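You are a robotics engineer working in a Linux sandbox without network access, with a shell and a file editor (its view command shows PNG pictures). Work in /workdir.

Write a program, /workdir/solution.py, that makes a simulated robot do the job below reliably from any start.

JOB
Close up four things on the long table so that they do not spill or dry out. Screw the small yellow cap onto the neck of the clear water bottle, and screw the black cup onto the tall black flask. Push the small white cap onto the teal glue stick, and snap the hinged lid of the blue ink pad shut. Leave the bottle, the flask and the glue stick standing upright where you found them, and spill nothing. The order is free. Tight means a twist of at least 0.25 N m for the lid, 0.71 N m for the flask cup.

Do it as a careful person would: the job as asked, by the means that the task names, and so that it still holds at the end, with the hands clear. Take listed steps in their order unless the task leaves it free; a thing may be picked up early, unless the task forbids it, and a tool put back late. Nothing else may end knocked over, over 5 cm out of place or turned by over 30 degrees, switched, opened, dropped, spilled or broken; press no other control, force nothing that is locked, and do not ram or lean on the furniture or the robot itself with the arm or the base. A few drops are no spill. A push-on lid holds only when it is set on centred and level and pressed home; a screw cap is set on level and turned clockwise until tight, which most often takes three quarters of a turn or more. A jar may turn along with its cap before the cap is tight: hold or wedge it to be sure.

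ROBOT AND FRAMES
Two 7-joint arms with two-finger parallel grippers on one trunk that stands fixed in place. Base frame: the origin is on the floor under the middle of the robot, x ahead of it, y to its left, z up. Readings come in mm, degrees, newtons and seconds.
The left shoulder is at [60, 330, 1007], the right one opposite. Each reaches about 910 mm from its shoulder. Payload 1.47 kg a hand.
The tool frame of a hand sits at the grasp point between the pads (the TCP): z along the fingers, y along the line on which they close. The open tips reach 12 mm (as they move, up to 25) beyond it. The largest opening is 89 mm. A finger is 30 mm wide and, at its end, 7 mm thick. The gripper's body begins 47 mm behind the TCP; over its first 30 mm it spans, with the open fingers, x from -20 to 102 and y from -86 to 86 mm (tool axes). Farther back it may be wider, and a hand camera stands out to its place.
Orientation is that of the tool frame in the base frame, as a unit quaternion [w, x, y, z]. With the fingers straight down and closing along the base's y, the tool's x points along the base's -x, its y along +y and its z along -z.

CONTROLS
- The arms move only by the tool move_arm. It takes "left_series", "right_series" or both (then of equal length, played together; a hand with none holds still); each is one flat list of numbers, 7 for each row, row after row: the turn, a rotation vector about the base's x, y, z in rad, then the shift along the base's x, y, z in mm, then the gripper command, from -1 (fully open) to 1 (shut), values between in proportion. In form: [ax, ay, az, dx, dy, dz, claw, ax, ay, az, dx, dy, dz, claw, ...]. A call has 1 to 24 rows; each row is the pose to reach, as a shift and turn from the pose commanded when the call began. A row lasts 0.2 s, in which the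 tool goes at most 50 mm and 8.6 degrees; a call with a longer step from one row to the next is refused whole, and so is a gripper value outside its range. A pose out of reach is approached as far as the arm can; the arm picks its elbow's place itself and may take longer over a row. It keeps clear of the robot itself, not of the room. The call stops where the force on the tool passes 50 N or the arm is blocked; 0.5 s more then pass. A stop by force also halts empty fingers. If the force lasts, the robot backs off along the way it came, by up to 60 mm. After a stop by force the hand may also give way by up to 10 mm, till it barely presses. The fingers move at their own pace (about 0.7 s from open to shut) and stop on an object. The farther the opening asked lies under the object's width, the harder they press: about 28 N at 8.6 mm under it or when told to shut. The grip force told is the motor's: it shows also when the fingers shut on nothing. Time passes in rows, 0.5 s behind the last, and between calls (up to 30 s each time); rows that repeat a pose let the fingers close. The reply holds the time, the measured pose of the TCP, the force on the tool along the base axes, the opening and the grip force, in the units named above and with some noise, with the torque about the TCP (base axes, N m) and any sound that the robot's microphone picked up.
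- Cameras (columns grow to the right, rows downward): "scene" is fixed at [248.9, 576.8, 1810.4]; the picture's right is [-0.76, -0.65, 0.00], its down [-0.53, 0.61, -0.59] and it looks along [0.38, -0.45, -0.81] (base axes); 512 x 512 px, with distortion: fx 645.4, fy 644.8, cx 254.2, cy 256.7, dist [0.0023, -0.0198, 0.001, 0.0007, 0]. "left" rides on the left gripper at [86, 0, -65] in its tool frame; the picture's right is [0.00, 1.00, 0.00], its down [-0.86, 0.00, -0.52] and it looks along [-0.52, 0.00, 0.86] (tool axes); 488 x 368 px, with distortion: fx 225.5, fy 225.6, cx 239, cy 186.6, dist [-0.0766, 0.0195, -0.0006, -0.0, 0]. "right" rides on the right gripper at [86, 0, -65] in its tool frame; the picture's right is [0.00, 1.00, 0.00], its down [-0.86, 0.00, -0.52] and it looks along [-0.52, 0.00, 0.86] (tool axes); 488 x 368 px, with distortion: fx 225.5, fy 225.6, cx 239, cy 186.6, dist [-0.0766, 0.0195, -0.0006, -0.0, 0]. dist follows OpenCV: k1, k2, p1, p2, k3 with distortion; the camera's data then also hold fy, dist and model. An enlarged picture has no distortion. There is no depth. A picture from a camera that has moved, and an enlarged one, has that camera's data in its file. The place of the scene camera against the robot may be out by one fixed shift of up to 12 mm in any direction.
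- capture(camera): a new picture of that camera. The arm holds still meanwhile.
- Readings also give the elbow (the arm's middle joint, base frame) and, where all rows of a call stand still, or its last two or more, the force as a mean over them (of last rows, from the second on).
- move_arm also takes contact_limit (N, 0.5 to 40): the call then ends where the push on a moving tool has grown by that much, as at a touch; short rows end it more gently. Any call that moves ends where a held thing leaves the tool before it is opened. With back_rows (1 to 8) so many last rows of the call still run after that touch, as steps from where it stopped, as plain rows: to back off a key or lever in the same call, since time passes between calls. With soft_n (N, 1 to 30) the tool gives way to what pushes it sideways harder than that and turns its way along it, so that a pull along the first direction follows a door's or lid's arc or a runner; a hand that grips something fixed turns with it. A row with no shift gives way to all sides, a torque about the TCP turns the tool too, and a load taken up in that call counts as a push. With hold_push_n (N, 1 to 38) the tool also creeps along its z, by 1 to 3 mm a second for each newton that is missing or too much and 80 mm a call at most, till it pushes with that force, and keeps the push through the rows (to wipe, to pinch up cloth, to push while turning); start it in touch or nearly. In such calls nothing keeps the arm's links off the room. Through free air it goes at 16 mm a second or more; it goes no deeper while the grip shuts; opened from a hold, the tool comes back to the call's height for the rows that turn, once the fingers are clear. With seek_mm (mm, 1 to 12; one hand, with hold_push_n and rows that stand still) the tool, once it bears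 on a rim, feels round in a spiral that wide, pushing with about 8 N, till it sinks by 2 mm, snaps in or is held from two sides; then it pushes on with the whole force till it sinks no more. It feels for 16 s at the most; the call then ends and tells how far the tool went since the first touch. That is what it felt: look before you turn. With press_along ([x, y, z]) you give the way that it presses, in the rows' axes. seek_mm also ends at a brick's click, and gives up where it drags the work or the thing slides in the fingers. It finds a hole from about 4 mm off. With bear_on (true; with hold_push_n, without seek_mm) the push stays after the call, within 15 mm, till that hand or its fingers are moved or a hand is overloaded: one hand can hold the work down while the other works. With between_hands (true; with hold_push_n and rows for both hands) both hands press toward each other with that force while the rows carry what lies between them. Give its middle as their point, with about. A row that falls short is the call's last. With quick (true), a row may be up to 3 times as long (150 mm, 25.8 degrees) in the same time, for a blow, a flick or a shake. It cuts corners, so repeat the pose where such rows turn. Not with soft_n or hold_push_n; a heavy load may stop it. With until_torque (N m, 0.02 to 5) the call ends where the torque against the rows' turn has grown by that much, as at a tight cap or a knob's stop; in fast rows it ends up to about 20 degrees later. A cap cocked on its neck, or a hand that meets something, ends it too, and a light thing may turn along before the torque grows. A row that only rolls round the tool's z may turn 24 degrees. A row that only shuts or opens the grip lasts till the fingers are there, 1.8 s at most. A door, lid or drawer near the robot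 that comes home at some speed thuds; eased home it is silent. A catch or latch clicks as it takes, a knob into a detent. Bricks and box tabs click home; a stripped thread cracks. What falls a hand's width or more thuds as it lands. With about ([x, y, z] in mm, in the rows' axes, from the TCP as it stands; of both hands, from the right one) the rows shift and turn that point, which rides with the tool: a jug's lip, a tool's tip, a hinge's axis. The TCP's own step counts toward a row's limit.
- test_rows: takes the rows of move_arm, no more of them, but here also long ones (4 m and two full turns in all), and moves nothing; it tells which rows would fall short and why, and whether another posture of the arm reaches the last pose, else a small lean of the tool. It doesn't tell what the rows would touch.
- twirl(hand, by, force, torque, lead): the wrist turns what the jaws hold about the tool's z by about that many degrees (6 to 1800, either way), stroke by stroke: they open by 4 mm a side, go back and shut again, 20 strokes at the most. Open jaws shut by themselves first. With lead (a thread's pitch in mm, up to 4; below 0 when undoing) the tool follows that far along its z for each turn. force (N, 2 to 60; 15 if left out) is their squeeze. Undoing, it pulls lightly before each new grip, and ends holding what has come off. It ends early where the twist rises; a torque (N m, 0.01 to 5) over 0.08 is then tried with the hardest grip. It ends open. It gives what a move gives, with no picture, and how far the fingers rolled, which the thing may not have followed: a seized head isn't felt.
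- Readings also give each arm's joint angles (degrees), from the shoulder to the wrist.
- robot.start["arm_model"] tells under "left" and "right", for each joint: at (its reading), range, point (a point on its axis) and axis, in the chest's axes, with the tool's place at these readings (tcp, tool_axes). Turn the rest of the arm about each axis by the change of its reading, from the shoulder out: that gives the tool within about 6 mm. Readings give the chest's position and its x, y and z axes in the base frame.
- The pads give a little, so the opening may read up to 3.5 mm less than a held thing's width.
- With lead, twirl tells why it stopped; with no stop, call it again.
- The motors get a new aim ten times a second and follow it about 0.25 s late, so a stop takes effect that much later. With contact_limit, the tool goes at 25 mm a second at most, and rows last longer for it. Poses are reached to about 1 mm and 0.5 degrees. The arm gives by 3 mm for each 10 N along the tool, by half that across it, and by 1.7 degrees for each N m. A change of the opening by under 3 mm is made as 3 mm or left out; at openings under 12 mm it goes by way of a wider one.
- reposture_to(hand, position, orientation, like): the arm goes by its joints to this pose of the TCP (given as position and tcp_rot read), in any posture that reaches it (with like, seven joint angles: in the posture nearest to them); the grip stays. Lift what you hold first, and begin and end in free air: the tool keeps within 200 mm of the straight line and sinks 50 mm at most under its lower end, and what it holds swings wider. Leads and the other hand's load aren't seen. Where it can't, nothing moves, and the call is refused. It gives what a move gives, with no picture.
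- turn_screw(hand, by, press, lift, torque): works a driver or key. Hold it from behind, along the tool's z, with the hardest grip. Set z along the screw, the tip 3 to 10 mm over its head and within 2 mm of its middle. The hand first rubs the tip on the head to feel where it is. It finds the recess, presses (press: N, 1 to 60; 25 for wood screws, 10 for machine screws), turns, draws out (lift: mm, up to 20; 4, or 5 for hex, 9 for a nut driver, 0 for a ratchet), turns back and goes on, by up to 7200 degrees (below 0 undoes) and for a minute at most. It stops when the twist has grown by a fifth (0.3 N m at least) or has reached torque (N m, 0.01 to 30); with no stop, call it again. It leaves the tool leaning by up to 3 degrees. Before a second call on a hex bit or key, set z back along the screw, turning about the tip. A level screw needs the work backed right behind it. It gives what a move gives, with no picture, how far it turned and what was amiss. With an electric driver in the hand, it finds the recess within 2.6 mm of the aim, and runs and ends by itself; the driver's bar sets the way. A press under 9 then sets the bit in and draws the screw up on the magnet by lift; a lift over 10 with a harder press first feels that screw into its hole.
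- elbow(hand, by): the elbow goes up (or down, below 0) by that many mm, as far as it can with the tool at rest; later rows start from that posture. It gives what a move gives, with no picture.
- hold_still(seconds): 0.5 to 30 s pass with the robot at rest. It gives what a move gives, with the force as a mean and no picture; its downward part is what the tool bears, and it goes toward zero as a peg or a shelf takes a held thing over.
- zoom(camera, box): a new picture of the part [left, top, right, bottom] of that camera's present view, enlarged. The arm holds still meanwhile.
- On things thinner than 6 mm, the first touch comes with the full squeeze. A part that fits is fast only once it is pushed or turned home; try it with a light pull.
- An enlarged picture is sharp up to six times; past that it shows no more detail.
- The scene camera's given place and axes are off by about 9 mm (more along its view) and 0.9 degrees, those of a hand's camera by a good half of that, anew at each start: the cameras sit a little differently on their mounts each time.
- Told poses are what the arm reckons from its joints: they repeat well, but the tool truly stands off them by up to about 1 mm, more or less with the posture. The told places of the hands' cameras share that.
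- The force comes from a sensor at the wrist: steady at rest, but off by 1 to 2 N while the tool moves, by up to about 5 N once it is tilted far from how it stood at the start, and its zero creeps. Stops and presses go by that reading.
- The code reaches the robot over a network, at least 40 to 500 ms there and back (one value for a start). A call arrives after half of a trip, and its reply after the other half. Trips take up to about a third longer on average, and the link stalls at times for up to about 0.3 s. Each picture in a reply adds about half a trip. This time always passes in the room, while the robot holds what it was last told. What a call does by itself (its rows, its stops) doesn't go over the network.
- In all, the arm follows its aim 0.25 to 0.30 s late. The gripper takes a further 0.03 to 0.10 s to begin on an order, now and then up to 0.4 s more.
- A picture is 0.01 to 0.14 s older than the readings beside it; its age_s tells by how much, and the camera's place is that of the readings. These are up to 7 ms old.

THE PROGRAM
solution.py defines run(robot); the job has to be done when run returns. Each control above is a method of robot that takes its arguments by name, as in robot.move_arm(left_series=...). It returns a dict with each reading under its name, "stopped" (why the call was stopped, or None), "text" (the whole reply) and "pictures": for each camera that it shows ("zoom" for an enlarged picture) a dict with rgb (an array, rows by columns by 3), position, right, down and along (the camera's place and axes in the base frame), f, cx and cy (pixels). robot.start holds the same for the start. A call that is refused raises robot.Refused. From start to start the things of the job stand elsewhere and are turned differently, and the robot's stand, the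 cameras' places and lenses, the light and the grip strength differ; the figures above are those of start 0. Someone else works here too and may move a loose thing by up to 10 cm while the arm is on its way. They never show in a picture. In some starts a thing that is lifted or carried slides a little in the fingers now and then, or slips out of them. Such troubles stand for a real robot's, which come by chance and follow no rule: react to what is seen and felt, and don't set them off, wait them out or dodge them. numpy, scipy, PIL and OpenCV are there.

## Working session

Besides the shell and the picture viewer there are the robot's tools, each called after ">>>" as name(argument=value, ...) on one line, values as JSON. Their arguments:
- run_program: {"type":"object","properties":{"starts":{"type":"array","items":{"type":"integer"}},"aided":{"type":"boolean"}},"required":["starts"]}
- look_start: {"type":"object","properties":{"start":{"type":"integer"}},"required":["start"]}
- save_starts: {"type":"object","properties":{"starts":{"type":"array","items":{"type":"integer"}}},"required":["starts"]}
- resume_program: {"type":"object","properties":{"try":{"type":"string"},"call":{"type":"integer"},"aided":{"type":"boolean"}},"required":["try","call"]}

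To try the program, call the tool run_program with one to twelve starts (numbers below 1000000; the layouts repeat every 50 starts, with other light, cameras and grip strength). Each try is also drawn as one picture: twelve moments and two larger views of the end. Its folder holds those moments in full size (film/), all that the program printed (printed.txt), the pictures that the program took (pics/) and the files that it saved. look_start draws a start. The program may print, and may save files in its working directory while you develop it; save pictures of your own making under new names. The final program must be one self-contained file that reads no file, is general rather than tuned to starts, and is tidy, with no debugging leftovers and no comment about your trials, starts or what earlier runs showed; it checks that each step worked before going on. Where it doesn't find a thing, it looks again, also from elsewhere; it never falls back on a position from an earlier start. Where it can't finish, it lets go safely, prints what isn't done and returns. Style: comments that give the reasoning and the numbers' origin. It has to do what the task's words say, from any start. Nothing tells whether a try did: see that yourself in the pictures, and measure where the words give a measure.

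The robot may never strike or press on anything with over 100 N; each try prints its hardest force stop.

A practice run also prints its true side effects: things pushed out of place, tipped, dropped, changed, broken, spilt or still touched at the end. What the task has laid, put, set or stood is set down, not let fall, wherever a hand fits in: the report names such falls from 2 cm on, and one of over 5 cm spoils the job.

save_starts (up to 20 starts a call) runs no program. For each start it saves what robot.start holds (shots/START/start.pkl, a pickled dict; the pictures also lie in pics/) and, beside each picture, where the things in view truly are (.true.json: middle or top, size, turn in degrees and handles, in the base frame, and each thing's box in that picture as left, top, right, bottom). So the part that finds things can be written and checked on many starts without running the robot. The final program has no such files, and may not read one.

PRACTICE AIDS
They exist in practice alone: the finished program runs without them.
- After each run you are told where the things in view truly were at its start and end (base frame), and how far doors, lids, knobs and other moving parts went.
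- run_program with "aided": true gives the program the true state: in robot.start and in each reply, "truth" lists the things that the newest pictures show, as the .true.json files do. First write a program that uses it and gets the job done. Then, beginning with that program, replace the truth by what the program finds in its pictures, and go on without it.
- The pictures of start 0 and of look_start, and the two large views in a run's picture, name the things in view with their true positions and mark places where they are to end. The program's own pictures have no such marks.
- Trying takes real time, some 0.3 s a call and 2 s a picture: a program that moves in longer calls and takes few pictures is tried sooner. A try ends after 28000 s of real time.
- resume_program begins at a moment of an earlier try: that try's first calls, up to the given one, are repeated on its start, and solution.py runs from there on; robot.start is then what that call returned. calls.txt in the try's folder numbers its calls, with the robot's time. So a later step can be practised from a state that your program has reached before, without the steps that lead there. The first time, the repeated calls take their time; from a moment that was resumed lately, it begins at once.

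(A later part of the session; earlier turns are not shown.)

>>> run_program(starts=[97,98,99,100,101,102,103,104,105,106,107,108], aided=false)

```text
start 97: the program ran to its end; ended at 714 s after 342 calls; force stops 0; side effects: none; picture: runs/042_start97/film.png
truly, at the start (base frame, mm): water bottle middle [833.0, 335.0, 826.0], turned -127.0 degrees; vacuum flask middle [795.0, -245.0, 846.0], turned -14.0 degrees; glue stick middle [687.0, 139.0, 764.0], turned 41.0 degrees; ink pad lid middle [717.0, -10.0, 764.0], turned to 100.0 degrees (shut 0.0, open 174.0)
truly, at the end (base frame, mm): water bottle middle [836.0, 334.0, 826.0], turned -127.0 degrees; vacuum flask middle [796.0, -246.0, 846.0], turned -26.0 degrees; glue stick middle [688.0, 139.0, 764.0], turned 41.0 degrees; ink pad lid middle [669.0, -10.0, 734.0], turned to -0.0 degrees (shut 0.0, open 174.0)
truly, parts that move: ink pad lid turns from 0 (shut) to 174 (open) degrees: 100 at the start, -0 to 100 on the way, -0 at the end; kitchen scale tare button slides from 0 (shut) to 2 (open) mm: -0 at the start, -0 to -0 on the way, -0 at the end; dial turns from 0 (shut) to 355 (open) degrees: 0 at the start, 0 to 0 on the way, 0 at the end
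The lid of the ink pad is shut.
The white cap is pressed home on the glue stick.
The yellow cap is on the water bottle, tight with 0.39 N m.
The black cup is on the flask, tight with 0.87 N m.
All four are closed and in their places.

start 98: the program ran to its end; ended at 562 s after 320 calls; force stops 0; side effects: none; picture: runs/042_start98/film.png
truly, at the start (base frame, mm): water bottle middle [670.0, 524.0, 826.0], turned 159.0 degrees; vacuum flask middle [663.0, -235.0, 846.0], turned -92.0 degrees; glue stick middle [834.0, 11.0, 764.0], turned -46.0 degrees; ink pad lid middle [717.0, -60.0, 764.0], turned to 100.0 degrees (shut 0.0, open 174.0)
truly, at the end (base frame, mm): water bottle middle [670.0, 522.0, 826.0], turned 159.0 degrees; vacuum flask middle [663.0, -236.0, 846.0], turned -93.0 degrees; glue stick middle [836.0, 10.0, 764.0], turned -46.0 degrees; ink pad lid middle [672.0, -59.0, 734.0], turned to -0.0 degrees (shut 0.0, open 174.0); flask cup middle [663.0, -236.0, 952.0], turned -108.0 degrees; lid middle [670.0, 522.0, 930.0], turned -112.0 degrees
truly, parts that move: ink pad lid turns from 0 (shut) to 174 (open) degrees: 100 at the start, -0 to 100 on the way, -0 at the end; kitchen scale tare button slides from 0 (shut) to 2 (open) mm: -0 at the start, -0 to -0 on the way, -0 at the end; dial turns from 0 (shut) to 355 (open) degrees: 0 at the start, 0 to 0 on the way, 0 at the end
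The lid of the ink pad is shut.
The yellow cap is on the water bottle, tight with 0.42 N m.
The black cup is on the flask, tight with 0.95 N m.
The white cap is pressed home on the glue stick.
All four are closed and in their places.

start 99: the program ran to its end; ended at 508 s after 268 calls; force stops 0; side effects: none; picture: runs/042_start99/film.png
truly, at the start (base frame, mm): water bottle middle [558.0, 310.0, 826.0], turned -120.0 degrees; vacuum flask middle [777.0, -189.0, 846.0], turned -67.0 degrees; glue stick middle [768.0, 13.0, 764.0], turned -32.0 degrees; ink pad lid middle [667.0, -10.0, 764.0], turned to 100.0 degrees (shut 0.0, open 174.0); glue stick cap middle [580.0, 210.0, 734.0], turned -90.0 degrees
truly, at the end (base frame, mm): water bottle middle [558.0, 310.0, 826.0], turned -120.0 degrees; vacuum flask middle [777.0, -188.0, 846.0], turned -80.0 degrees; glue stick middle [769.0, 14.0, 764.0], turned -32.0 degrees; ink pad lid middle [619.0, -11.0, 734.0], turned to -0.0 degrees (shut 0.0, open 174.0); lid middle [558.0, 310.0, 930.0], turned -88.0 degrees
truly, parts that move: ink pad lid turns from 0 (shut) to 174 (open) degrees: 100 at the start, -0 to 100 on the way, -0 at the end; kitchen scale tare button slides from 0 (shut) to 2 (open) mm: -0 at the start, -0 to -0 on the way, -0 at the end; purple lid three-dot clip turns from 90 (shut) to 0 (open) degrees: 12 at the start, 12 to 12 on the way, 12 at the end; dial turns from 0 (shut) to 355 (open) degrees: 0 at the start, 0 to 0 on the way, 0 at the end
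The lid of the ink pad is shut.
The white cap is pressed home on the glue stick.
The yellow cap is on the water bottle, tight with 0.40 N m.
The black cup is on the flask, tight with 0.91 N m.
All four are closed and in their places.

start 100: the program ran to its end; ended at 681 s after 345 calls; force stops 0; side effects: none; picture: runs/042_start100/film.png
truly, at the start (base frame, mm): water bottle middle [825.0, 236.0, 826.0], turned -110.0 degrees; vacuum flask middle [757.0, -381.0, 846.0], turned 134.0 degrees; glue stick middle [772.0, -104.0, 764.0], turned 121.0 degrees; ink pad lid middle [717.0, -10.0, 764.0], turned to 100.0 degrees (shut 0.0, open 174.0)
truly, at the end (base frame, mm): water bottle middle [825.0, 236.0, 826.0], turned -110.0 degrees; vacuum flask middle [756.0, -381.0, 846.0], turned 127.0 degrees; glue stick middle [773.0, -104.0, 764.0], turned 121.0 degrees; ink pad lid middle [670.0, -10.0, 734.0], turned to -0.0 degrees (shut 0.0, open 174.0); flask cup middle [756.0, -381.0, 952.0], turned -63.0 degrees
truly, parts that move: ink pad lid turns from 0 (shut) to 174 (open) degrees: 100 at the start, -0 to 100 on the way, -0 at the end; purple lid three-dot clip turns from 90 (shut) to 0 (open) degrees: 12 at the start, 12 to 12 on the way, 12 at the end; kitchen scale tare button slides from 0 (shut) to 2 (open) mm: -0 at the start, -0 to -0 on the way, -0 at the end; dial turns from 0 (shut) to 355 (open) degrees: 0 at the start, 0 to 0 on the way, 0 at the end
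The lid of the ink pad is shut.
The white cap is pressed home on the glue stick.
The yellow cap is on the water bottle, tight with 0.40 N m.
The black cup is on the flask, tight with 0.99 N m.
All four are closed and in their places.

start 101: the program ran to its end; ended at 478 s after 270 calls; force stops 0; side effects: none; picture: runs/042_start101/film.png
truly, at the start (base frame, mm): water bottle middle [675.0, 373.0, 826.0], turned 57.0 degrees; vacuum flask middle [682.0, -214.0, 846.0], turned 54.0 degrees; glue stick middle [643.0, 133.0, 764.0], turned 165.0 degrees; ink pad lid middle [567.0, -60.0, 764.0], turned to 100.0 degrees (shut 0.0, open 174.0)
truly, at the end (base frame, mm): water bottle middle [676.0, 372.0, 826.0], turned 54.0 degrees; vacuum flask middle [682.0, -214.0, 846.0], turned 50.0 degrees; glue stick middle [642.0, 134.0, 764.0], turned 164.0 degrees; ink pad lid middle [521.0, -61.0, 734.0], turned to -0.0 degrees (shut 0.0, open 174.0); lid middle [676.0, 372.0, 930.0], turned -92.0 degrees; flask cup middle [682.0, -214.0, 952.0], turned -70.0 degrees
truly, parts that move: ink pad lid turns from 0 (shut) to 174 (open) degrees: 100 at the start, -0 to 100 on the way, -0 at the end; kitchen scale tare button slides from 0 (shut) to 2 (open) mm: -0 at the start, -0 to -0 on the way, -0 at the end; purple lid three-dot clip turns from 90 (shut) to 0 (open) degrees: 12 at the start, 12 to 12 on the way, 12 at the end; dial turns from 0 (shut) to 355 (open) degrees: 0 at the start, 0 to 0 on the way, 0 at the end
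The lid of the ink pad is shut.
The white cap is pressed home on the glue stick.
The yellow cap is on the water bottle, tight with 0.42 N m.
The black cup is on the flask, tight with 1.02 N m.
All four are closed and in their places.

start 102: the program ran to its end; ended at 524 s after 256 calls; force stops 0; side effects: none; picture: runs/042_start102/film.png
truly, at the start (base frame, mm): water bottle middle [712.0, 183.0, 826.0], turned -6.0 degrees; vacuum flask middle [613.0, -239.0, 846.0], turned -8.0 degrees; glue stick middle [579.0, 192.0, 764.0], turned 163.0 degrees; ink pad lid middle [617.0, -60.0, 764.0], turned to 100.0 degrees (shut 0.0, open 174.0); ink pad middle [570.0, -60.0, 725.0], turned -90.0 degrees
truly, at the end (base frame, mm): water bottle middle [712.0, 182.0, 826.0], turned 0.0 degrees; vacuum flask middle [611.0, -241.0, 846.0], turned -7.0 degrees; glue stick middle [580.0, 192.0, 764.0], turned 163.0 degrees; ink pad lid middle [571.0, -59.0, 734.0], turned to -0.0 degrees (shut 0.0, open 174.0); flask cup middle [611.0, -241.0, 952.0], turned -26.0 degrees
truly, parts that move: ink pad lid turns from 0 (shut) to 174 (open) degrees: 100 at the start, -0 to 100 on the way, -0 at the end; kitchen scale tare button slides from 0 (shut) to 2 (open) mm: -0 at the start, -0 to -0 on the way, -0 at the end; dial turns from 0 (shut) to 355 (open) degrees: 0 at the start, 0 to 0 on the way, 0 at the end
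The lid of the ink pad is shut.
The yellow cap is on the water bottle, tight with 0.42 N m.
The black cup is on the flask, tight with 0.94 N m.
The white cap is pressed home on the glue stick.
All four are closed and in their places.

start 103: the program ran to its end; ended at 593 s after 322 calls; force stops 0; side effects: none; picture: runs/042_start103/film.png
truly, at the start (base frame, mm): water bottle middle [752.0, 379.0, 826.0], turned 17.0 degrees; vacuum flask middle [701.0, -431.0, 846.0], turned 4.0 degrees; glue stick middle [806.0, -148.0, 764.0], turned -160.0 degrees; ink pad lid middle [717.0, -110.0, 764.0], turned to 100.0 degrees (shut 0.0, open 174.0)
truly, at the end (base frame, mm): water bottle middle [752.0, 379.0, 826.0], turned 17.0 degrees; vacuum flask middle [699.0, -430.0, 846.0], turned -6.0 degrees; glue stick middle [808.0, -148.0, 764.0], turned -160.0 degrees; ink pad lid middle [674.0, -109.0, 734.0], turned to -0.0 degrees (shut 0.0, open 174.0); flask cup middle [699.0, -430.0, 952.0], turned -68.0 degrees; lid middle [752.0, 379.0, 930.0], turned -103.0 degrees
truly, parts that move: ink pad lid turns from 0 (shut) to 174 (open) degrees: 100 at the start, -0 to 100 on the way, -0 at the end; kitchen scale tare button slides from 0 (shut) to 2 (open) mm: -0 at the start, -0 to -0 on the way, -0 at the end; dial turns from 0 (shut) to 355 (open) degrees: 0 at the start, 0 to 0 on the way, 0 at the end
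The lid of the ink pad is shut.
The white cap is pressed home on the glue stick.
The yellow cap is on the water bottle, tight with 0.40 N m.
The black cup is on the flask, tight with 0.93 N m.
All four are closed and in their places.

start 104: the program ran to its end; ended at 615 s after 365 calls; force stops 0; side effects: none; picture: runs/042_start104/film.png
truly, at the start (base frame, mm): water bottle middle [732.0, 170.0, 826.0], turned -33.0 degrees; vacuum flask middle [805.0, -288.0, 846.0], turned -7.0 degrees; glue stick middle [606.0, -10.0, 764.0], turned -75.0 degrees; ink pad lid middle [667.0, -110.0, 764.0], turned to 100.0 degrees (shut 0.0, open 174.0)
truly, at the end (base frame, mm): water bottle middle [731.0, 170.0, 826.0], turned -32.0 degrees; vacuum flask middle [807.0, -289.0, 846.0], turned -12.0 degrees; glue stick middle [607.0, -10.0, 764.0], turned -75.0 degrees; ink pad lid middle [622.0, -109.0, 734.0], turned to -0.0 degrees (shut 0.0, open 174.0)
truly, parts that move: ink pad lid turns from 0 (shut) to 174 (open) degrees: 100 at the start, -0 to 100 on the way, -0 at the end; kitchen scale tare button slides from 0 (shut) to 2 (open) mm: -0 at the start, -0 to -0 on the way, -0 at the end; purple lid three-dot clip turns from 90 (shut) to 0 (open) degrees: 12 at the start, 12 to 12 on the way, 12 at the end; dial turns from 0 (shut) to 355 (open) degrees: 0 at the start, 0 to 0 on the way, 0 at the end
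The lid of the ink pad is shut.
The white cap is pressed home on the glue stick.
The yellow cap is on the water bottle, tight with 0.39 N m.
Trouble: the flask is not where it was
The black cup is on the flask, tight with 1.01 N m.
All four are closed and in their places.

start 105: the program ran to its end; ended at 606 s after 335 calls; force stops 0; side effects: none; picture: runs/042_start105/film.png
truly, at the start (base frame, mm): water bottle middle [597.0, 317.0, 826.0], turned -28.0 degrees; vacuum flask middle [737.0, -174.0, 846.0], turned 71.0 degrees; glue stick middle [745.0, 341.0, 764.0], turned 85.0 degrees; ink pad lid middle [717.0, -10.0, 764.0], turned to 100.0 degrees (shut 0.0, open 174.0)
truly, at the end (base frame, mm): water bottle middle [597.0, 317.0, 826.0], turned -29.0 degrees; vacuum flask middle [739.0, -176.0, 846.0], turned 53.0 degrees; glue stick middle [747.0, 341.0, 764.0], turned 85.0 degrees; ink pad lid middle [670.0, -10.0, 734.0], turned to -0.0 degrees (shut 0.0, open 174.0); lid middle [597.0, 317.0, 930.0], turned -85.0 degrees; flask cup middle [739.0, -176.0, 952.0], turned -97.0 degrees
truly, parts that move: ink pad lid turns from 0 (shut) to 174 (open) degrees: 100 at the start, -0 to 100 on the way, -0 at the end; kitchen scale tare button slides from 0 (shut) to 2 (open) mm: -0 at the start, -0 to -0 on the way, -0 at the end; dial turns from 0 (shut) to 355 (open) degrees: 0 at the start, 0 to 0 on the way, 0 at the end
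The lid of the ink pad is shut.
The white cap is pressed home on the glue stick.
The yellow cap is on the water bottle, tight with 0.40 N m.
The black cup is on the flask, tight with 1.04 N m.
Trouble: the flask no longer hangs free
All four are closed and in their places.

start 106: the program ran to its end; ended at 619 s after 332 calls; force stops 0; side effects: none; picture: runs/042_start106/film.png
truly, at the start (base frame, mm): water bottle middle [800.0, 140.0, 826.0], turned -108.0 degrees; vacuum flask middle [777.0, -180.0, 846.0], turned 86.0 degrees; glue stick middle [702.0, 163.0, 764.0], turned 102.0 degrees; ink pad lid middle [667.0, -10.0, 764.0], turned to 100.0 degrees (shut 0.0, open 174.0)
truly, at the end (base frame, mm): water bottle middle [800.0, 140.0, 826.0], turned -109.0 degrees; vacuum flask middle [776.0, -180.0, 846.0], turned 83.0 degrees; glue stick middle [703.0, 163.0, 764.0], turned 102.0 degrees; ink pad lid middle [621.0, -11.0, 734.0], turned to -0.0 degrees (shut 0.0, open 174.0)
truly, parts that move: ink pad lid turns from 0 (shut) to 174 (open) degrees: 100 at the start, -0 to 100 on the way, -0 at the end; kitchen scale tare button slides from 0 (shut) to 2 (open) mm: -0 at the start, -0 to -0 on the way, -0 at the end; purple lid three-dot clip turns from 90 (shut) to 0 (open) degrees: 12 at the start, 12 to 12 on the way, 12 at the end; dial turns from 0 (shut) to 355 (open) degrees: 0 at the start, 0 to 0 on the way, 0 at the end
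The lid of the ink pad is shut.
The white cap is pressed home on the glue stick.
The yellow cap is on the water bottle, tight with 0.38 N m.
The black cup is on the flask, tight with 0.92 N m.
All four are closed and in their places.

start 107: the program ran to its end; ended at 772 s after 378 calls; force stops 0; side effects: none; picture: runs/042_start107/film.png
truly, at the start (base frame, mm): water bottle middle [775.0, 102.0, 826.0], turned 43.0 degrees; vacuum flask middle [719.0, -164.0, 846.0], turned 150.0 degrees; glue stick middle [588.0, 280.0, 764.0], turned 110.0 degrees; ink pad lid middle [717.0, -10.0, 764.0], turned to 100.0 degrees (shut 0.0, open 174.0)
truly, at the end (base frame, mm): water bottle middle [775.0, 103.0, 826.0], turned 46.0 degrees; vacuum flask middle [719.0, -164.0, 846.0], turned 152.0 degrees; glue stick middle [588.0, 280.0, 764.0], turned 110.0 degrees; ink pad lid middle [669.0, -10.0, 734.0], turned to -0.0 degrees (shut 0.0, open 174.0); flask cup middle [719.0, -164.0, 952.0], turned -53.0 degrees
truly, parts that move: ink pad lid turns from 0 (shut) to 174 (open) degrees: 100 at the start, -0 to 100 on the way, -0 at the end; kitchen scale tare button slides from 0 (shut) to 2 (open) mm: -0 at the start, -0 to -0 on the way, -0 at the end; dial turns from 0 (shut) to 355 (open) degrees: 0 at the start, 0 to 0 on the way, 0 at the end
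The white cap is pressed home on the glue stick.
The lid of the ink pad is shut.
Trouble: stopped in row 6 (left hand): the held thing left the tool; the commanded pose is now the measured one
Trouble: stopped in row 12 (left hand): the held thing left the tool; the commanded pose is now the measured one
The yellow cap is on the water bottle, tight with 0.40 N m.
The black cup is on the flask, tight with 1.01 N m.
All four are closed and in their places.

start 108: the program ran to its end; ended at 593 s after 346 calls; force stops 0; side effects: none; picture: runs/042_start108/film.png
truly, at the start (base frame, mm): water bottle middle [614.0, 585.0, 826.0], turned -62.0 degrees; vacuum flask middle [735.0, -110.0, 846.0], turned 140.0 degrees; glue stick middle [773.0, 319.0, 764.0], turned 42.0 degrees; ink pad lid middle [667.0, -60.0, 764.0], turned to 100.0 degrees (shut 0.0, open 174.0)
truly, at the end (base frame, mm): water bottle middle [613.0, 588.0, 826.0], turned -68.0 degrees; vacuum flask middle [735.0, -110.0, 846.0], turned 139.0 degrees; glue stick middle [775.0, 319.0, 764.0], turned 42.0 degrees; ink pad lid middle [619.0, -59.0, 734.0], turned to -0.0 degrees (shut 0.0, open 174.0); lid middle [613.0, 588.0, 930.0], turned -89.0 degrees
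truly, parts that move: ink pad lid turns from 0 (shut) to 174 (open) degrees: 100 at the start, -0 to 100 on the way, -0 at the end; kitchen scale tare button slides from 0 (shut) to 2 (open) mm: -0 at the start, -0 to -0 on the way, -0 at the end; dial turns from 0 (shut) to 355 (open) degrees: 0 at the start, 0 to 0 on the way, 0 at the end
The white cap is pressed home on the glue stick.
The lid of the ink pad is shut.
The yellow cap is on the water bottle, tight with 0.41 N m.
The black cup is on the flask, tight with 0.95 N m.
All four are closed and in their places.
```

```bash
cd /workdir && python dev/ends.py 042 && cat dev/ends.py && ls runs/042_start107 runs/042_start107/film && ls runs/042_start107/pics | grep png | wc -l
```

```text
import sys,glob,os
from PIL import Image,ImageDraw
ds=[d for a in sys.argv[1:] for d in sorted(glob.glob(f'runs/{a}_*'))]
W,H=488,200
m=Image.new('RGB',(W*4,H*((len(ds)+1)//2)))
for i,d in enumerate(ds):
    for j,h in enumerate(('left','right')):
        f=sorted(glob.glob(f'{d}/pics/*_{h}.png'),key=lambda p:int(os.path.basename(p).split('_')[0]))[-1]
        im=Image.open(f).convert('RGB').crop((0,0,W,H)); ImageDraw.Draw(im).text((4,184),d[5:]+' '+h,fill=(255,255,0))
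        m.paste(im,((i%2*2+j)*W,i//2*H))
m.save('dev/ends.png')
runs/042_start107:
calls.txt
film
film.png
pics
printed.txt
solution.py

runs/042_start107/film:
00_0s.png
01_32s.png
02_71s.png
03_103s.png
04_131s.png
05_193s.png
06_240s.png
07_338s.png
08_421s.png
09_522s.png
10_719s.png
11_772s.png
54
```

View /workdir/dev/ends.png

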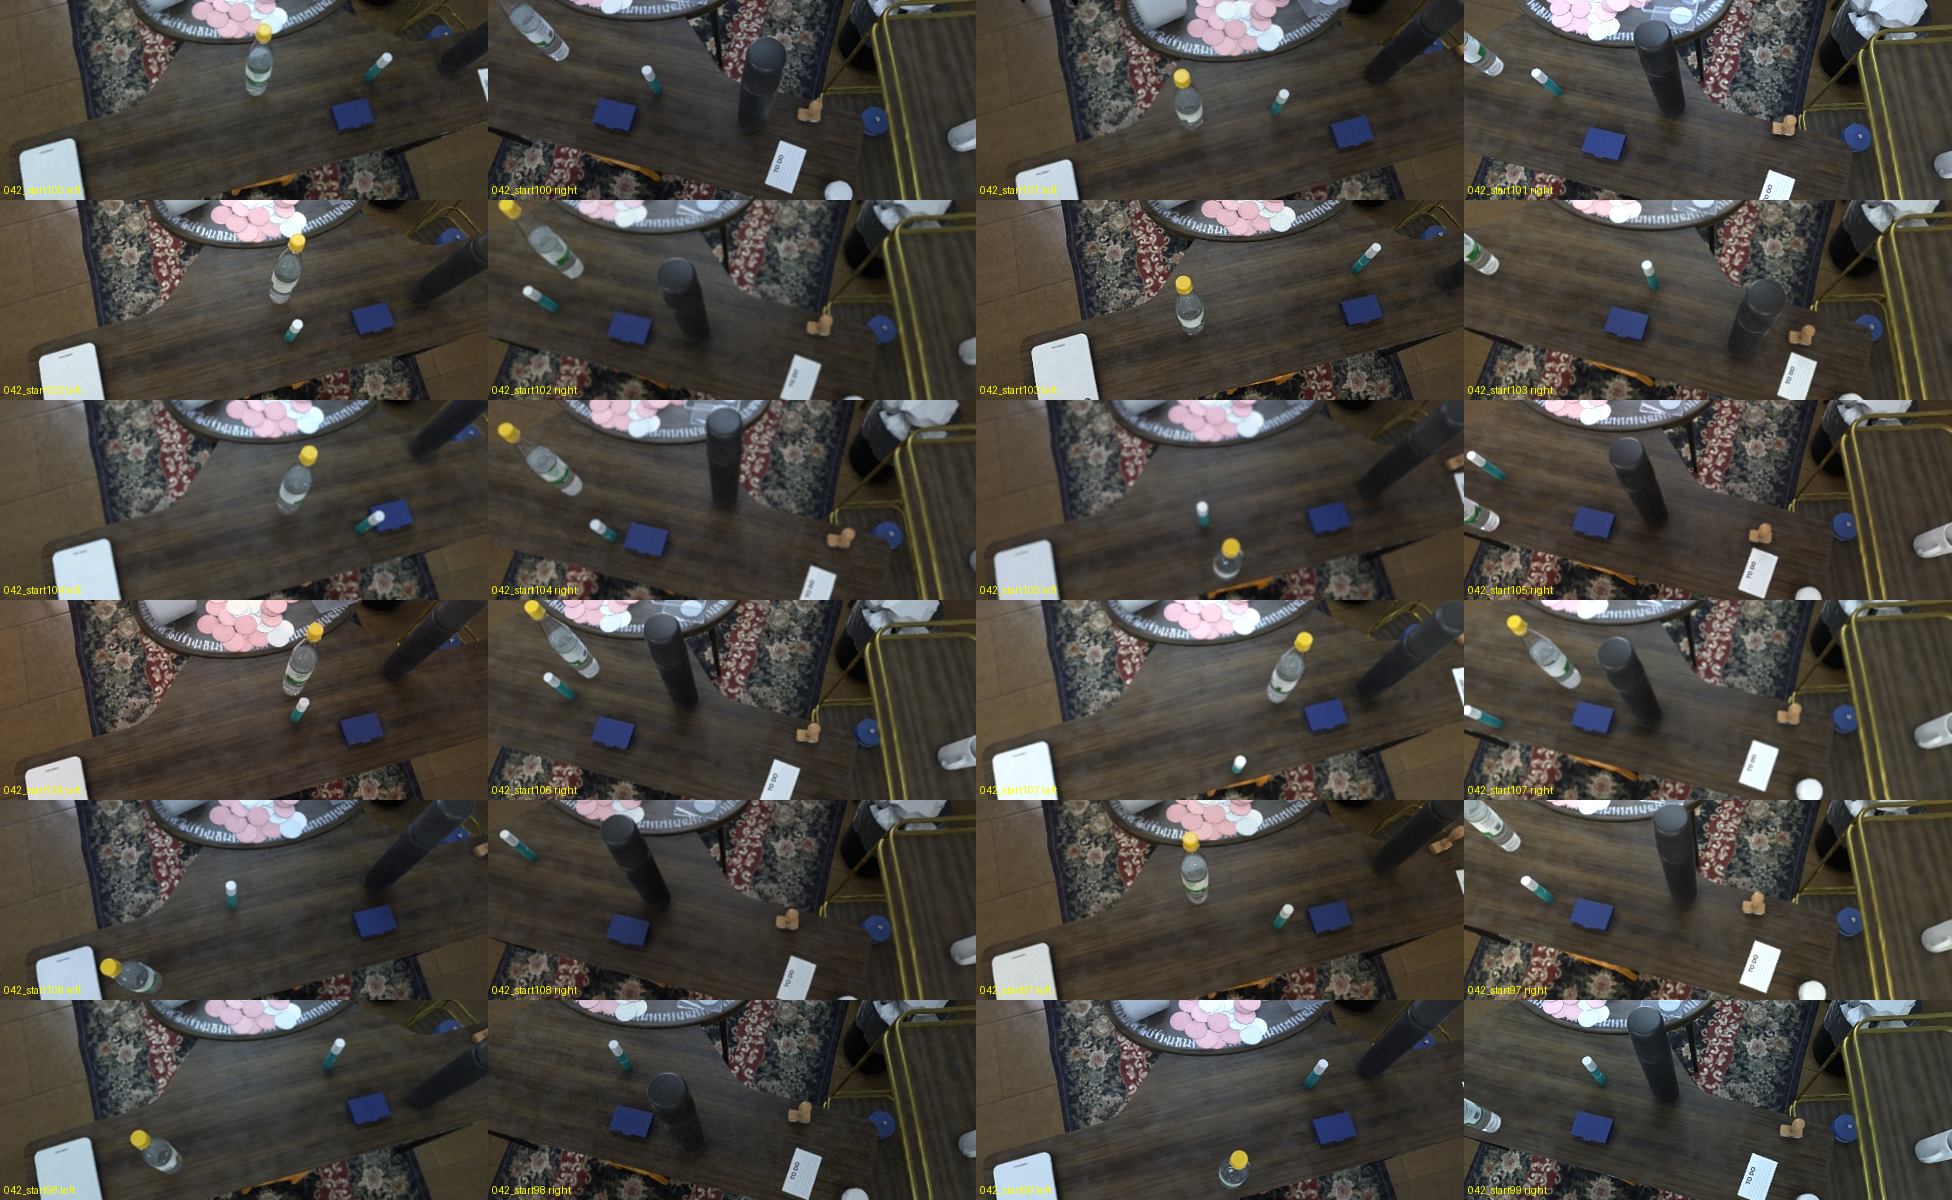

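View /workdir/runs/042_start107/film.png

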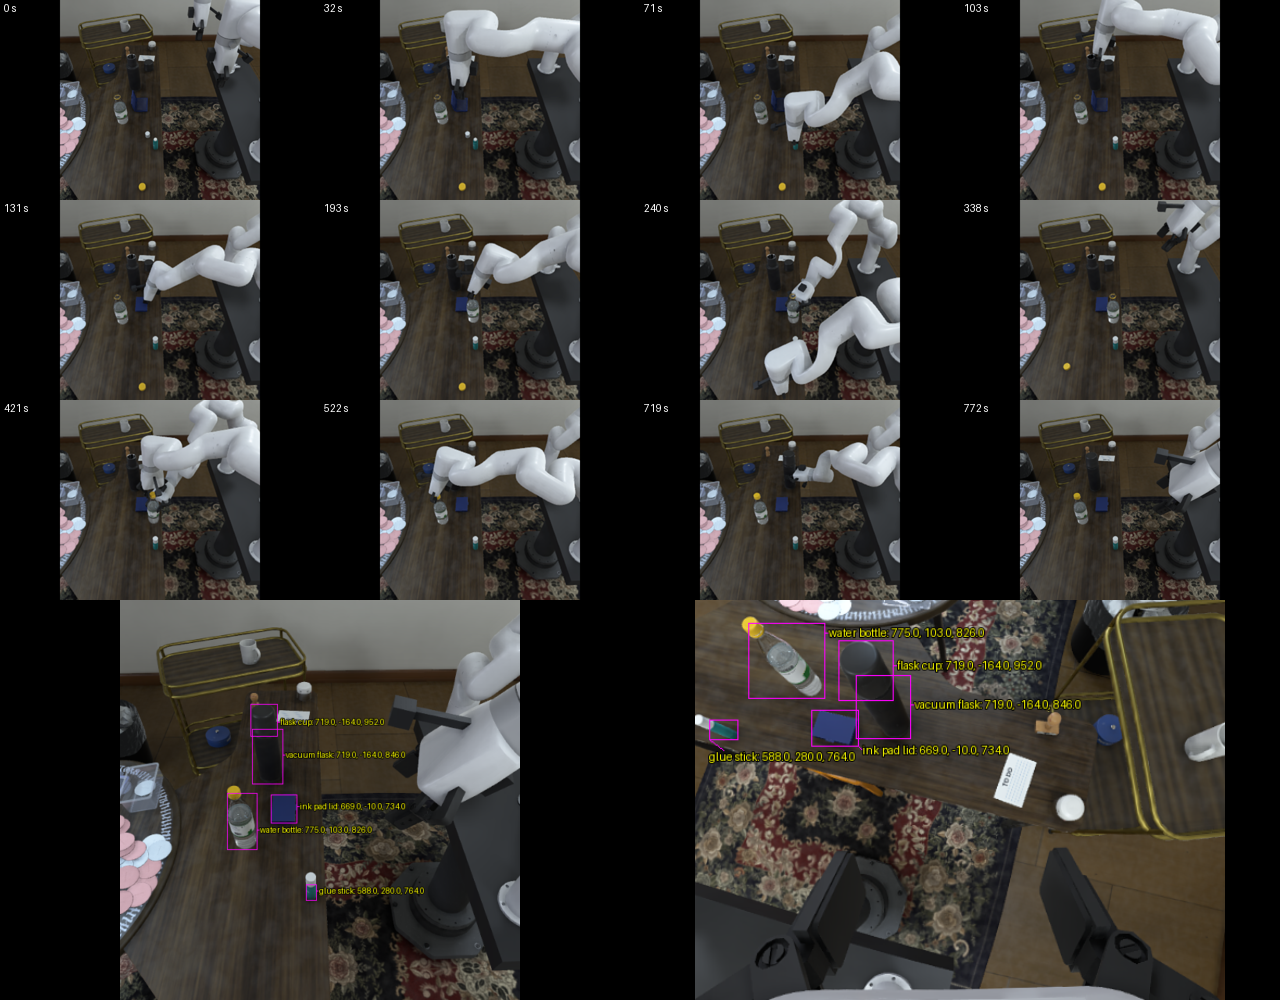

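```bash
cd /workdir && ls runs/042_start104/pics | grep png | tr '\n' ' '; echo; grep -n -E "zoom|capture|reposture" runs/042_start104/calls.txt | cut -c1-150 | tail -42
```

```text
000_left.png 000_right.png 000_scene.png 002_left.png 005_right.png 014_left.png 015_right.png 021_zoom.png 044_zoom.png 050_left.png 051_right.png 057_zoom.png 070_zoom.png 071_zoom.png 098_zoom.png 108_zoom.png 109_zoom.png 115_left.png 116_right.png 122_zoom.png 142_left.png 143_right.png 148_zoom.png 159_zoom.png 170_zoom.png 171_zoom.png 204_zoom.png 233_left.png 234_right.png 240_zoom.png 258_left.png 259_right.png 265_zoom.png 288_left.png 289_right.png 295_zoom.png 296_zoom.png 302_left.png 303_right.png 309_zoom.png 317_zoom.png 328_zoom.png 329_zoom.png 382_left.png 383_right.png 388_zoom.png 410_left.png 411_right.png 
119:119 189.9 s reposture_to
123:123 193.8 s zoom
128:128 203.7 s reposture_to
132:132 208.1 s zoom
142:142 228.5 s zoom
143:143 228.9 s zoom
173:173 265.7 s zoom
193:193 311.2 s reposture_to
198:198 321.9 s reposture_to
199:199 322.0 s capture
200:200 322.1 s capture
201:201 331.0 s reposture_to
205:205 335.1 s zoom
221:221 363.5 s reposture_to
222:222 363.6 s capture
223:223 363.7 s capture
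224:224 370.0 s reposture_to
228:228 373.1 s zoom
249:249 408.2 s reposture_to
250:250 408.3 s capture
251:251 408.4 s capture
252:252 413.6 s reposture_to
256:256 417.5 s zoom
257:257 417.8 s zoom
262:262 428.9 s reposture_to
263:263 429.0 s capture
264:264 429.1 s capture
265:265 435.4 s reposture_to
269:269 439.3 s zoom
273:273 448.7 s reposture_to
277:277 452.4 s zoom
287:287 471.1 s zoom
288:288 471.4 s zoom
331:331 561.9 s reposture_to
336:336 573.5 s reposture_to
337:337 573.5 s capture
338:338 573.7 s capture
339:339 577.0 s reposture_to
343:343 579.7 s zoom
363:363 615.1 s reposture_to
364:364 615.2 s capture
365:365 615.3 s capture
```

>>> run_program(starts=[109,110,111,112,113,114,115,116,117,118,119,120], aided=false)

```text
start 109: the program ran to its end; ended at 1220 s after 672 calls; force stops 0; side effects: water/cap on the floor; picture: runs/043_start109/film.png
truly, at the start (base frame, mm): water bottle middle [618.0, 455.0, 826.0], turned -87.0 degrees; vacuum flask middle [763.0, -184.0, 846.0], turned -82.0 degrees; glue stick middle [753.0, 226.0, 764.0], turned -85.0 degrees; ink pad lid middle [667.0, -110.0, 764.0], turned to 100.0 degrees (shut 0.0, open 174.0)
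truly, at the end (base frame, mm): water bottle middle [619.0, 456.0, 826.0], turned -91.0 degrees; vacuum flask middle [762.0, -183.0, 846.0], turned -84.0 degrees; glue stick middle [754.0, 226.0, 764.0], turned -85.0 degrees; ink pad lid middle [618.0, -109.0, 734.0], turned to -0.0 degrees (shut 0.0, open 174.0)
truly, parts that move: ink pad lid turns from 0 (shut) to 174 (open) degrees: 100 at the start, -0 to 100 on the way, -0 at the end; kitchen scale tare button slides from 0 (shut) to 2 (open) mm: -0 at the start, -0 to -0 on the way, -0 at the end; dial turns from 0 (shut) to 355 (open) degrees: 0 at the start, 0 to 0 on the way, 0 at the end
The lid of the ink pad is shut.
Trouble: stopped in row 4 (left hand): the held thing left the tool; the commanded pose is now the measured one
Trouble: the white cap is upturned, otherwise than it seemed
The white cap is pressed home on the glue stick.
Trouble: stopped in row 12 (left hand): the held thing left the tool; the commanded pose is now the measured one
Trouble: stopped in row 15 (left hand): the held thing left the tool; the commanded pose is now the measured one
Trouble: stopped in row 12 (left hand): the held thing left the tool; the commanded pose is now the measured one
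Trouble: the yellow cap is upturned, otherwise than it seemed
Trouble: stopped in row 3 (left hand): the held thing left the tool; the commanded pose is now the measured one
Trouble: stopped in row 10 (left hand): the held thing left the tool; the commanded pose is now the measured one
The black cup is on the flask, tight with 0.98 N m.
Not done: the water bottle is not closed.

start 110: the program ran to its end; ended at 607 s after 354 calls; force stops 0; side effects: none; picture: runs/043_start110/film.png
truly, at the start (base frame, mm): water bottle middle [796.0, 386.0, 826.0], turned -25.0 degrees; vacuum flask middle [807.0, -423.0, 846.0], turned 62.0 degrees; glue stick middle [760.0, 28.0, 764.0], turned 161.0 degrees; ink pad lid middle [717.0, -60.0, 764.0], turned to 100.0 degrees (shut 0.0, open 174.0)
truly, at the end (base frame, mm): water bottle middle [797.0, 386.0, 826.0], turned -23.0 degrees; vacuum flask middle [808.0, -424.0, 846.0], turned 46.0 degrees; glue stick middle [760.0, 28.0, 764.0], turned 161.0 degrees; ink pad lid middle [671.0, -60.0, 734.0], turned to -0.0 degrees (shut 0.0, open 174.0); flask cup middle [808.0, -424.0, 952.0], turned -78.0 degrees; lid middle [797.0, 386.0, 930.0], turned -100.0 degrees
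truly, parts that move: ink pad lid turns from 0 (shut) to 174 (open) degrees: 100 at the start, -0 to 100 on the way, -0 at the end; kitchen scale tare button slides from 0 (shut) to 2 (open) mm: -0 at the start, -0 to -0 on the way, -0 at the end; dial turns from 0 (shut) to 355 (open) degrees: 0 at the start, 0 to 0 on the way, 0 at the end
The lid of the ink pad is shut.
The white cap is pressed home on the glue stick.
The yellow cap is on the water bottle, tight with 0.40 N m.
The black cup is on the flask, tight with 0.97 N m.
All four are closed and in their places.

start 111: the program ran to its end; ended at 653 s after 390 calls; force stops 0; side effects: none; picture: runs/043_start111/film.png
truly, at the start (base frame, mm): water bottle middle [722.0, 314.0, 826.0], turned -101.0 degrees; vacuum flask middle [736.0, -185.0, 846.0], turned -17.0 degrees; glue stick middle [693.0, 137.0, 764.0], turned -37.0 degrees; ink pad lid middle [667.0, -10.0, 764.0], turned to 100.0 degrees (shut 0.0, open 174.0)
truly, at the end (base frame, mm): water bottle middle [722.0, 314.0, 826.0], turned -101.0 degrees; vacuum flask middle [736.0, -186.0, 846.0], turned -25.0 degrees; glue stick middle [695.0, 136.0, 764.0], turned -37.0 degrees; ink pad lid middle [620.0, -11.0, 734.0], turned to -0.0 degrees (shut 0.0, open 174.0); lid middle [722.0, 314.0, 930.0], turned -89.0 degrees; flask cup middle [736.0, -186.0, 952.0], turned -79.0 degrees
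truly, parts that move: ink pad lid turns from 0 (shut) to 174 (open) degrees: 100 at the start, -0 to 100 on the way, -0 at the end; kitchen scale tare button slides from 0 (shut) to 2 (open) mm: -0 at the start, -0 to -0 on the way, -0 at the end; dial turns from 0 (shut) to 355 (open) degrees: 0 at the start, 0 to 0 on the way, 0 at the end
The white cap is pressed home on the glue stick.
The lid of the ink pad is shut.
The yellow cap is on the water bottle, tight with 0.40 N m.
The black cup is on the flask, tight with 1.07 N m.
All four are closed and in their places.

start 112: the program ran to its end; ended at 660 s after 378 calls; force stops 0; side effects: none; picture: runs/043_start112/film.png
truly, at the start (base frame, mm): water bottle middle [755.0, 118.0, 826.0], turned -72.0 degrees; vacuum flask middle [732.0, -40.0, 846.0], turned -41.0 degrees; glue stick middle [535.0, 2.0, 764.0], turned -120.0 degrees; ink pad lid middle [667.0, -10.0, 764.0], turned to 100.0 degrees (shut 0.0, open 174.0)
truly, at the end (base frame, mm): water bottle middle [753.0, 117.0, 826.0], turned -72.0 degrees; vacuum flask middle [730.0, -38.0, 846.0], turned -57.0 degrees; glue stick middle [536.0, 1.0, 764.0], turned -120.0 degrees; ink pad lid middle [619.0, -10.0, 734.0], turned to -0.0 degrees (shut 0.0, open 174.0)
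truly, parts that move: ink pad lid turns from 0 (shut) to 174 (open) degrees: 100 at the start, -0 to 100 on the way, -0 at the end; kitchen scale tare button slides from 0 (shut) to 2 (open) mm: -0 at the start, -0 to -0 on the way, -0 at the end; dial turns from 0 (shut) to 355 (open) degrees: 0 at the start, 0 to 0 on the way, 0 at the end
The white cap is pressed home on the glue stick.
The yellow cap is on the water bottle, tight with 0.40 N m.
The lid of the ink pad is shut.
The black cup is on the flask, tight with 1.16 N m.
All four are closed and in their places.

start 113: the program ran to its end; ended at 772 s after 448 calls; force stops 0; side effects: none; picture: runs/043_start113/film.png
truly, at the start (base frame, mm): water bottle middle [545.0, 450.0, 826.0], turned -176.0 degrees; vacuum flask middle [553.0, -227.0, 846.0], turned -112.0 degrees; glue stick middle [717.0, 128.0, 764.0], turned 29.0 degrees; ink pad lid middle [667.0, -110.0, 764.0], turned to 100.0 degrees (shut 0.0, open 174.0)
truly, at the end (base frame, mm): water bottle middle [545.0, 451.0, 826.0], turned -177.0 degrees; vacuum flask middle [553.0, -229.0, 846.0], turned -113.0 degrees; glue stick middle [718.0, 128.0, 764.0], turned 29.0 degrees; ink pad lid middle [621.0, -111.0, 734.0], turned to -0.0 degrees (shut 0.0, open 174.0); lid middle [545.0, 451.0, 930.0], turned -177.0 degrees; flask cup middle [553.0, -229.0, 952.0], turned -76.0 degrees
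truly, parts that move: ink pad lid turns from 0 (shut) to 174 (open) degrees: 100 at the start, -0 to 100 on the way, -0 at the end; kitchen scale tare button slides from 0 (shut) to 2 (open) mm: -0 at the start, -0 to -0 on the way, -0 at the end; dial turns from 0 (shut) to 355 (open) degrees: 0 at the start, 0 to 0 on the way, 0 at the end
The lid of the ink pad is shut.
The white cap is pressed home on the glue stick.
Trouble: stopped in row 5 (left hand): the held thing left the tool; the commanded pose is now the measured one
Trouble: the yellow cap is upturned, otherwise than it seemed
The yellow cap is on the water bottle, tight with 0.40 N m.
The black cup is on the flask, tight with 0.93 N m.
All four are closed and in their places.

start 114: the program ran to its end; ended at 577 s after 334 calls; force stops 0; side effects: none; picture: runs/043_start114/film.png
truly, at the start (base frame, mm): water bottle middle [806.0, 443.0, 826.0], turned 30.0 degrees; vacuum flask middle [611.0, -179.0, 846.0], turned -168.0 degrees; glue stick middle [764.0, -55.0, 764.0], turned -46.0 degrees; ink pad lid middle [667.0, -10.0, 764.0], turned to 100.0 degrees (shut 0.0, open 174.0)
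truly, at the end (base frame, mm): water bottle middle [807.0, 443.0, 826.0], turned 30.0 degrees; vacuum flask middle [609.0, -178.0, 846.0], turned -171.0 degrees; glue stick middle [765.0, -54.0, 764.0], turned -45.0 degrees; ink pad lid middle [621.0, -11.0, 734.0], turned to -0.0 degrees (shut 0.0, open 174.0); flask cup middle [609.0, -178.0, 952.0], turned -45.0 degrees
truly, parts that move: ink pad lid turns from 0 (shut) to 174 (open) degrees: 100 at the start, -0 to 100 on the way, -0 at the end; kitchen scale tare button slides from 0 (shut) to 2 (open) mm: -0 at the start, -0 to -0 on the way, -0 at the end; dial turns from 0 (shut) to 355 (open) degrees: 0 at the start, 0 to 0 on the way, 0 at the end
The lid of the ink pad is shut.
The white cap is pressed home on the glue stick.
The yellow cap is on the water bottle, tight with 0.38 N m.
The black cup is on the flask, tight with 0.94 N m.
All four are closed and in their places.

start 115: the program ran to its end; ended at 616 s after 329 calls; force stops 0; side effects: none; picture: runs/043_start115/film.png
truly, at the start (base frame, mm): water bottle middle [636.0, 331.0, 826.0], turned 36.0 degrees; vacuum flask middle [747.0, -351.0, 846.0], turned 4.0 degrees; glue stick middle [664.0, -171.0, 764.0], turned -147.0 degrees; ink pad lid middle [667.0, -60.0, 764.0], turned to 100.0 degrees (shut 0.0, open 174.0); glue stick cap middle [580.0, 160.0, 734.0], turned -90.0 degrees
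truly, at the end (base frame, mm): water bottle middle [637.0, 331.0, 826.0], turned 36.0 degrees; vacuum flask middle [747.0, -352.0, 846.0], turned -9.0 degrees; glue stick middle [664.0, -171.0, 764.0], turned -147.0 degrees; ink pad lid middle [621.0, -59.0, 734.0], turned to -0.0 degrees (shut 0.0, open 174.0); lid middle [637.0, 331.0, 930.0], turned -87.0 degrees; flask cup middle [747.0, -352.0, 952.0], turned -74.0 degrees
truly, parts that move: ink pad lid turns from 0 (shut) to 174 (open) degrees: 100 at the start, -0 to 100 on the way, -0 at the end; kitchen scale tare button slides from 0 (shut) to 2 (open) mm: -0 at the start, -0 to -0 on the way, -0 at the end; dial turns from 0 (shut) to 355 (open) degrees: 0 at the start, 0 to 0 on the way, 0 at the end
The lid of the ink pad is shut.
The white cap is pressed home on the glue stick.
The yellow cap is on the water bottle, tight with 0.41 N m.
The black cup is on the flask, tight with 0.97 N m.
All four are closed and in their places.

start 116: the program ran to its end; ended at 616 s after 334 calls; force stops 0; side effects: none; picture: runs/043_start116/film.png
truly, at the start (base frame, mm): water bottle middle [634.0, 330.0, 826.0], turned -161.0 degrees; vacuum flask middle [483.0, -301.0, 846.0], turned -6.0 degrees; glue stick middle [735.0, 168.0, 764.0], turned 97.0 degrees; ink pad lid middle [617.0, -110.0, 764.0], turned to 100.0 degrees (shut 0.0, open 174.0); ink pad middle [570.0, -110.0, 725.0], turned -90.0 degrees
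truly, at the end (base frame, mm): water bottle middle [634.0, 331.0, 826.0], turned -162.0 degrees; vacuum flask middle [481.0, -304.0, 846.0], turned -17.0 degrees; glue stick middle [736.0, 167.0, 764.0], turned 97.0 degrees; ink pad lid middle [572.0, -109.0, 734.0], turned to -0.0 degrees (shut 0.0, open 174.0); flask cup middle [481.0, -304.0, 952.0], turned -91.0 degrees; lid middle [635.0, 331.0, 930.0], turned -131.0 degrees
truly, parts that move: ink pad lid turns from 0 (shut) to 174 (open) degrees: 100 at the start, -0 to 100 on the way, -0 at the end; kitchen scale tare button slides from 0 (shut) to 2 (open) mm: -0 at the start, -0 to -0 on the way, -0 at the end; dial turns from 0 (shut) to 355 (open) degrees: 0 at the start, 0 to 0 on the way, 0 at the end
Trouble: the lid of the ink pad is not pressed home
The lid of the ink pad is shut.
The white cap is pressed home on the glue stick.
Trouble: stopped in row 11 (left hand): the held thing left the tool; the commanded pose is now the measured one
The yellow cap is on the water bottle, tight with 0.39 N m.
The black cup is on the flask, tight with 0.98 N m.
All four are closed and in their places.

start 117: the program ran to its end; ended at 697 s after 372 calls; force stops 0; side effects: none; picture: runs/043_start117/film.png
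truly, at the start (base frame, mm): water bottle middle [725.0, 466.0, 826.0], turned -152.0 degrees; vacuum flask middle [778.0, -244.0, 846.0], turned 109.0 degrees; glue stick middle [696.0, -42.0, 764.0], turned -50.0 degrees; ink pad lid middle [667.0, -60.0, 764.0], turned to 100.0 degrees (shut 0.0, open 174.0)
truly, at the end (base frame, mm): water bottle middle [725.0, 466.0, 826.0], turned -154.0 degrees; vacuum flask middle [779.0, -245.0, 846.0], turned 109.0 degrees; glue stick middle [692.0, -39.0, 764.0], turned -51.0 degrees; ink pad lid middle [620.0, -60.0, 734.0], turned to -0.0 degrees (shut 0.0, open 174.0); lid middle [725.0, 466.0, 930.0], turned -163.0 degrees
truly, parts that move: ink pad lid turns from 0 (shut) to 174 (open) degrees: 100 at the start, -0 to 100 on the way, -0 at the end; kitchen scale tare button slides from 0 (shut) to 2 (open) mm: -0 at the start, -0 to -0 on the way, -0 at the end; purple lid three-dot clip turns from 90 (shut) to 0 (open) degrees: 12 at the start, 12 to 12 on the way, 12 at the end; dial turns from 0 (shut) to 355 (open) degrees: 0 at the start, 0 to 0 on the way, 0 at the end
The lid of the ink pad is shut.
The white cap is pressed home on the glue stick.
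Trouble: stopped in row 17 (left hand): the held thing left the tool; the commanded pose is now the measured one
The yellow cap is on the water bottle, tight with 0.40 N m.
The black cup is on the flask, tight with 0.93 N m.
All four are closed and in their places.

start 118: the program ran to its end; ended at 559 s after 323 calls; force stops 0; side effects: none; picture: runs/043_start118/film.png
truly, at the start (base frame, mm): water bottle middle [778.0, 297.0, 826.0], turned -56.0 degrees; vacuum flask middle [719.0, -245.0, 846.0], turned 113.0 degrees; glue stick middle [690.0, 249.0, 764.0], turned -84.0 degrees; ink pad lid middle [717.0, -10.0, 764.0], turned to 100.0 degrees (shut 0.0, open 174.0)
truly, at the end (base frame, mm): water bottle middle [777.0, 297.0, 826.0], turned -55.0 degrees; vacuum flask middle [719.0, -245.0, 846.0], turned 110.0 degrees; glue stick middle [691.0, 249.0, 764.0], turned -84.0 degrees; ink pad lid middle [670.0, -10.0, 734.0], turned to -0.0 degrees (shut 0.0, open 174.0); flask cup middle [719.0, -245.0, 952.0], turned -28.0 degrees; lid middle [777.0, 297.0, 930.0], turned -105.0 degrees
truly, parts that move: ink pad lid turns from 0 (shut) to 174 (open) degrees: 100 at the start, -0 to 100 on the way, -0 at the end; kitchen scale tare button slides from 0 (shut) to 2 (open) mm: -0 at the start, -0 to -0 on the way, -0 at the end; dial turns from 0 (shut) to 355 (open) degrees: 0 at the start, 0 to 0 on the way, 0 at the end
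The lid of the ink pad is shut.
The white cap is pressed home on the glue stick.
The yellow cap is on the water bottle, tight with 0.40 N m.
The black cup is on the flask, tight with 0.99 N m.
All four are closed and in their places.

start 119: the program ran to its end; ended at 571 s after 295 calls; force stops 0; side effects: none; picture: runs/043_start119/film.png
truly, at the start (base frame, mm): water bottle middle [760.0, 54.0, 826.0], turned 57.0 degrees; vacuum flask middle [744.0, -261.0, 846.0], turned -157.0 degrees; glue stick middle [741.0, -41.0, 764.0], turned 110.0 degrees; ink pad lid middle [717.0, -110.0, 764.0], turned to 100.0 degrees (shut 0.0, open 174.0)
truly, at the end (base frame, mm): water bottle middle [761.0, 55.0, 826.0], turned 55.0 degrees; vacuum flask middle [744.0, -261.0, 846.0], turned -159.0 degrees; glue stick middle [742.0, -40.0, 764.0], turned 110.0 degrees; ink pad lid middle [674.0, -109.0, 734.0], turned to -0.0 degrees (shut 0.0, open 174.0); flask cup middle [744.0, -261.0, 952.0], turned -25.0 degrees
truly, parts that move: ink pad lid turns from 0 (shut) to 174 (open) degrees: 100 at the start, -0 to 100 on the way, -0 at the end; kitchen scale tare button slides from 0 (shut) to 2 (open) mm: -0 at the start, -0 to -0 on the way, -0 at the end; dial turns from 0 (shut) to 355 (open) degrees: 0 at the start, 0 to 0 on the way, 0 at the end
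The lid of the ink pad is shut.
The white cap is pressed home on the glue stick.
The yellow cap is on the water bottle, tight with 0.42 N m.
The black cup is on the flask, tight with 0.95 N m.
All four are closed and in their places.

start 120: the program ran to its end; ended at 695 s after 371 calls; force stops 0; side effects: none; picture: runs/043_start120/film.png
truly, at the start (base frame, mm): water bottle middle [631.0, 542.0, 826.0], turned 20.0 degrees; vacuum flask middle [725.0, -95.0, 846.0], turned 57.0 degrees; glue stick middle [746.0, 236.0, 764.0], turned -53.0 degrees; ink pad lid middle [667.0, -60.0, 764.0], turned to 100.0 degrees (shut 0.0, open 174.0)
truly, at the end (base frame, mm): water bottle middle [631.0, 542.0, 826.0], turned 20.0 degrees; vacuum flask middle [725.0, -95.0, 846.0], turned 51.0 degrees; glue stick middle [748.0, 236.0, 764.0], turned -53.0 degrees; ink pad lid middle [621.0, -60.0, 734.0], turned to -0.0 degrees (shut 0.0, open 174.0); lid middle [631.0, 542.0, 930.0], turned -88.0 degrees
truly, parts that move: ink pad lid turns from 0 (shut) to 174 (open) degrees: 100 at the start, -0 to 100 on the way, -0 at the end; kitchen scale tare button slides from 0 (shut) to 2 (open) mm: -0 at the start, -0 to -0 on the way, -0 at the end; dial turns from 0 (shut) to 355 (open) degrees: 0 at the start, 0 to 0 on the way, 0 at the end
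The white cap is pressed home on the glue stick.
The lid of the ink pad is shut.
The yellow cap is on the water bottle, tight with 0.42 N m.
The black cup is on the flask, tight with 0.97 N m.
Trouble: the flask no longer hangs free
All four are closed and in their places.
```

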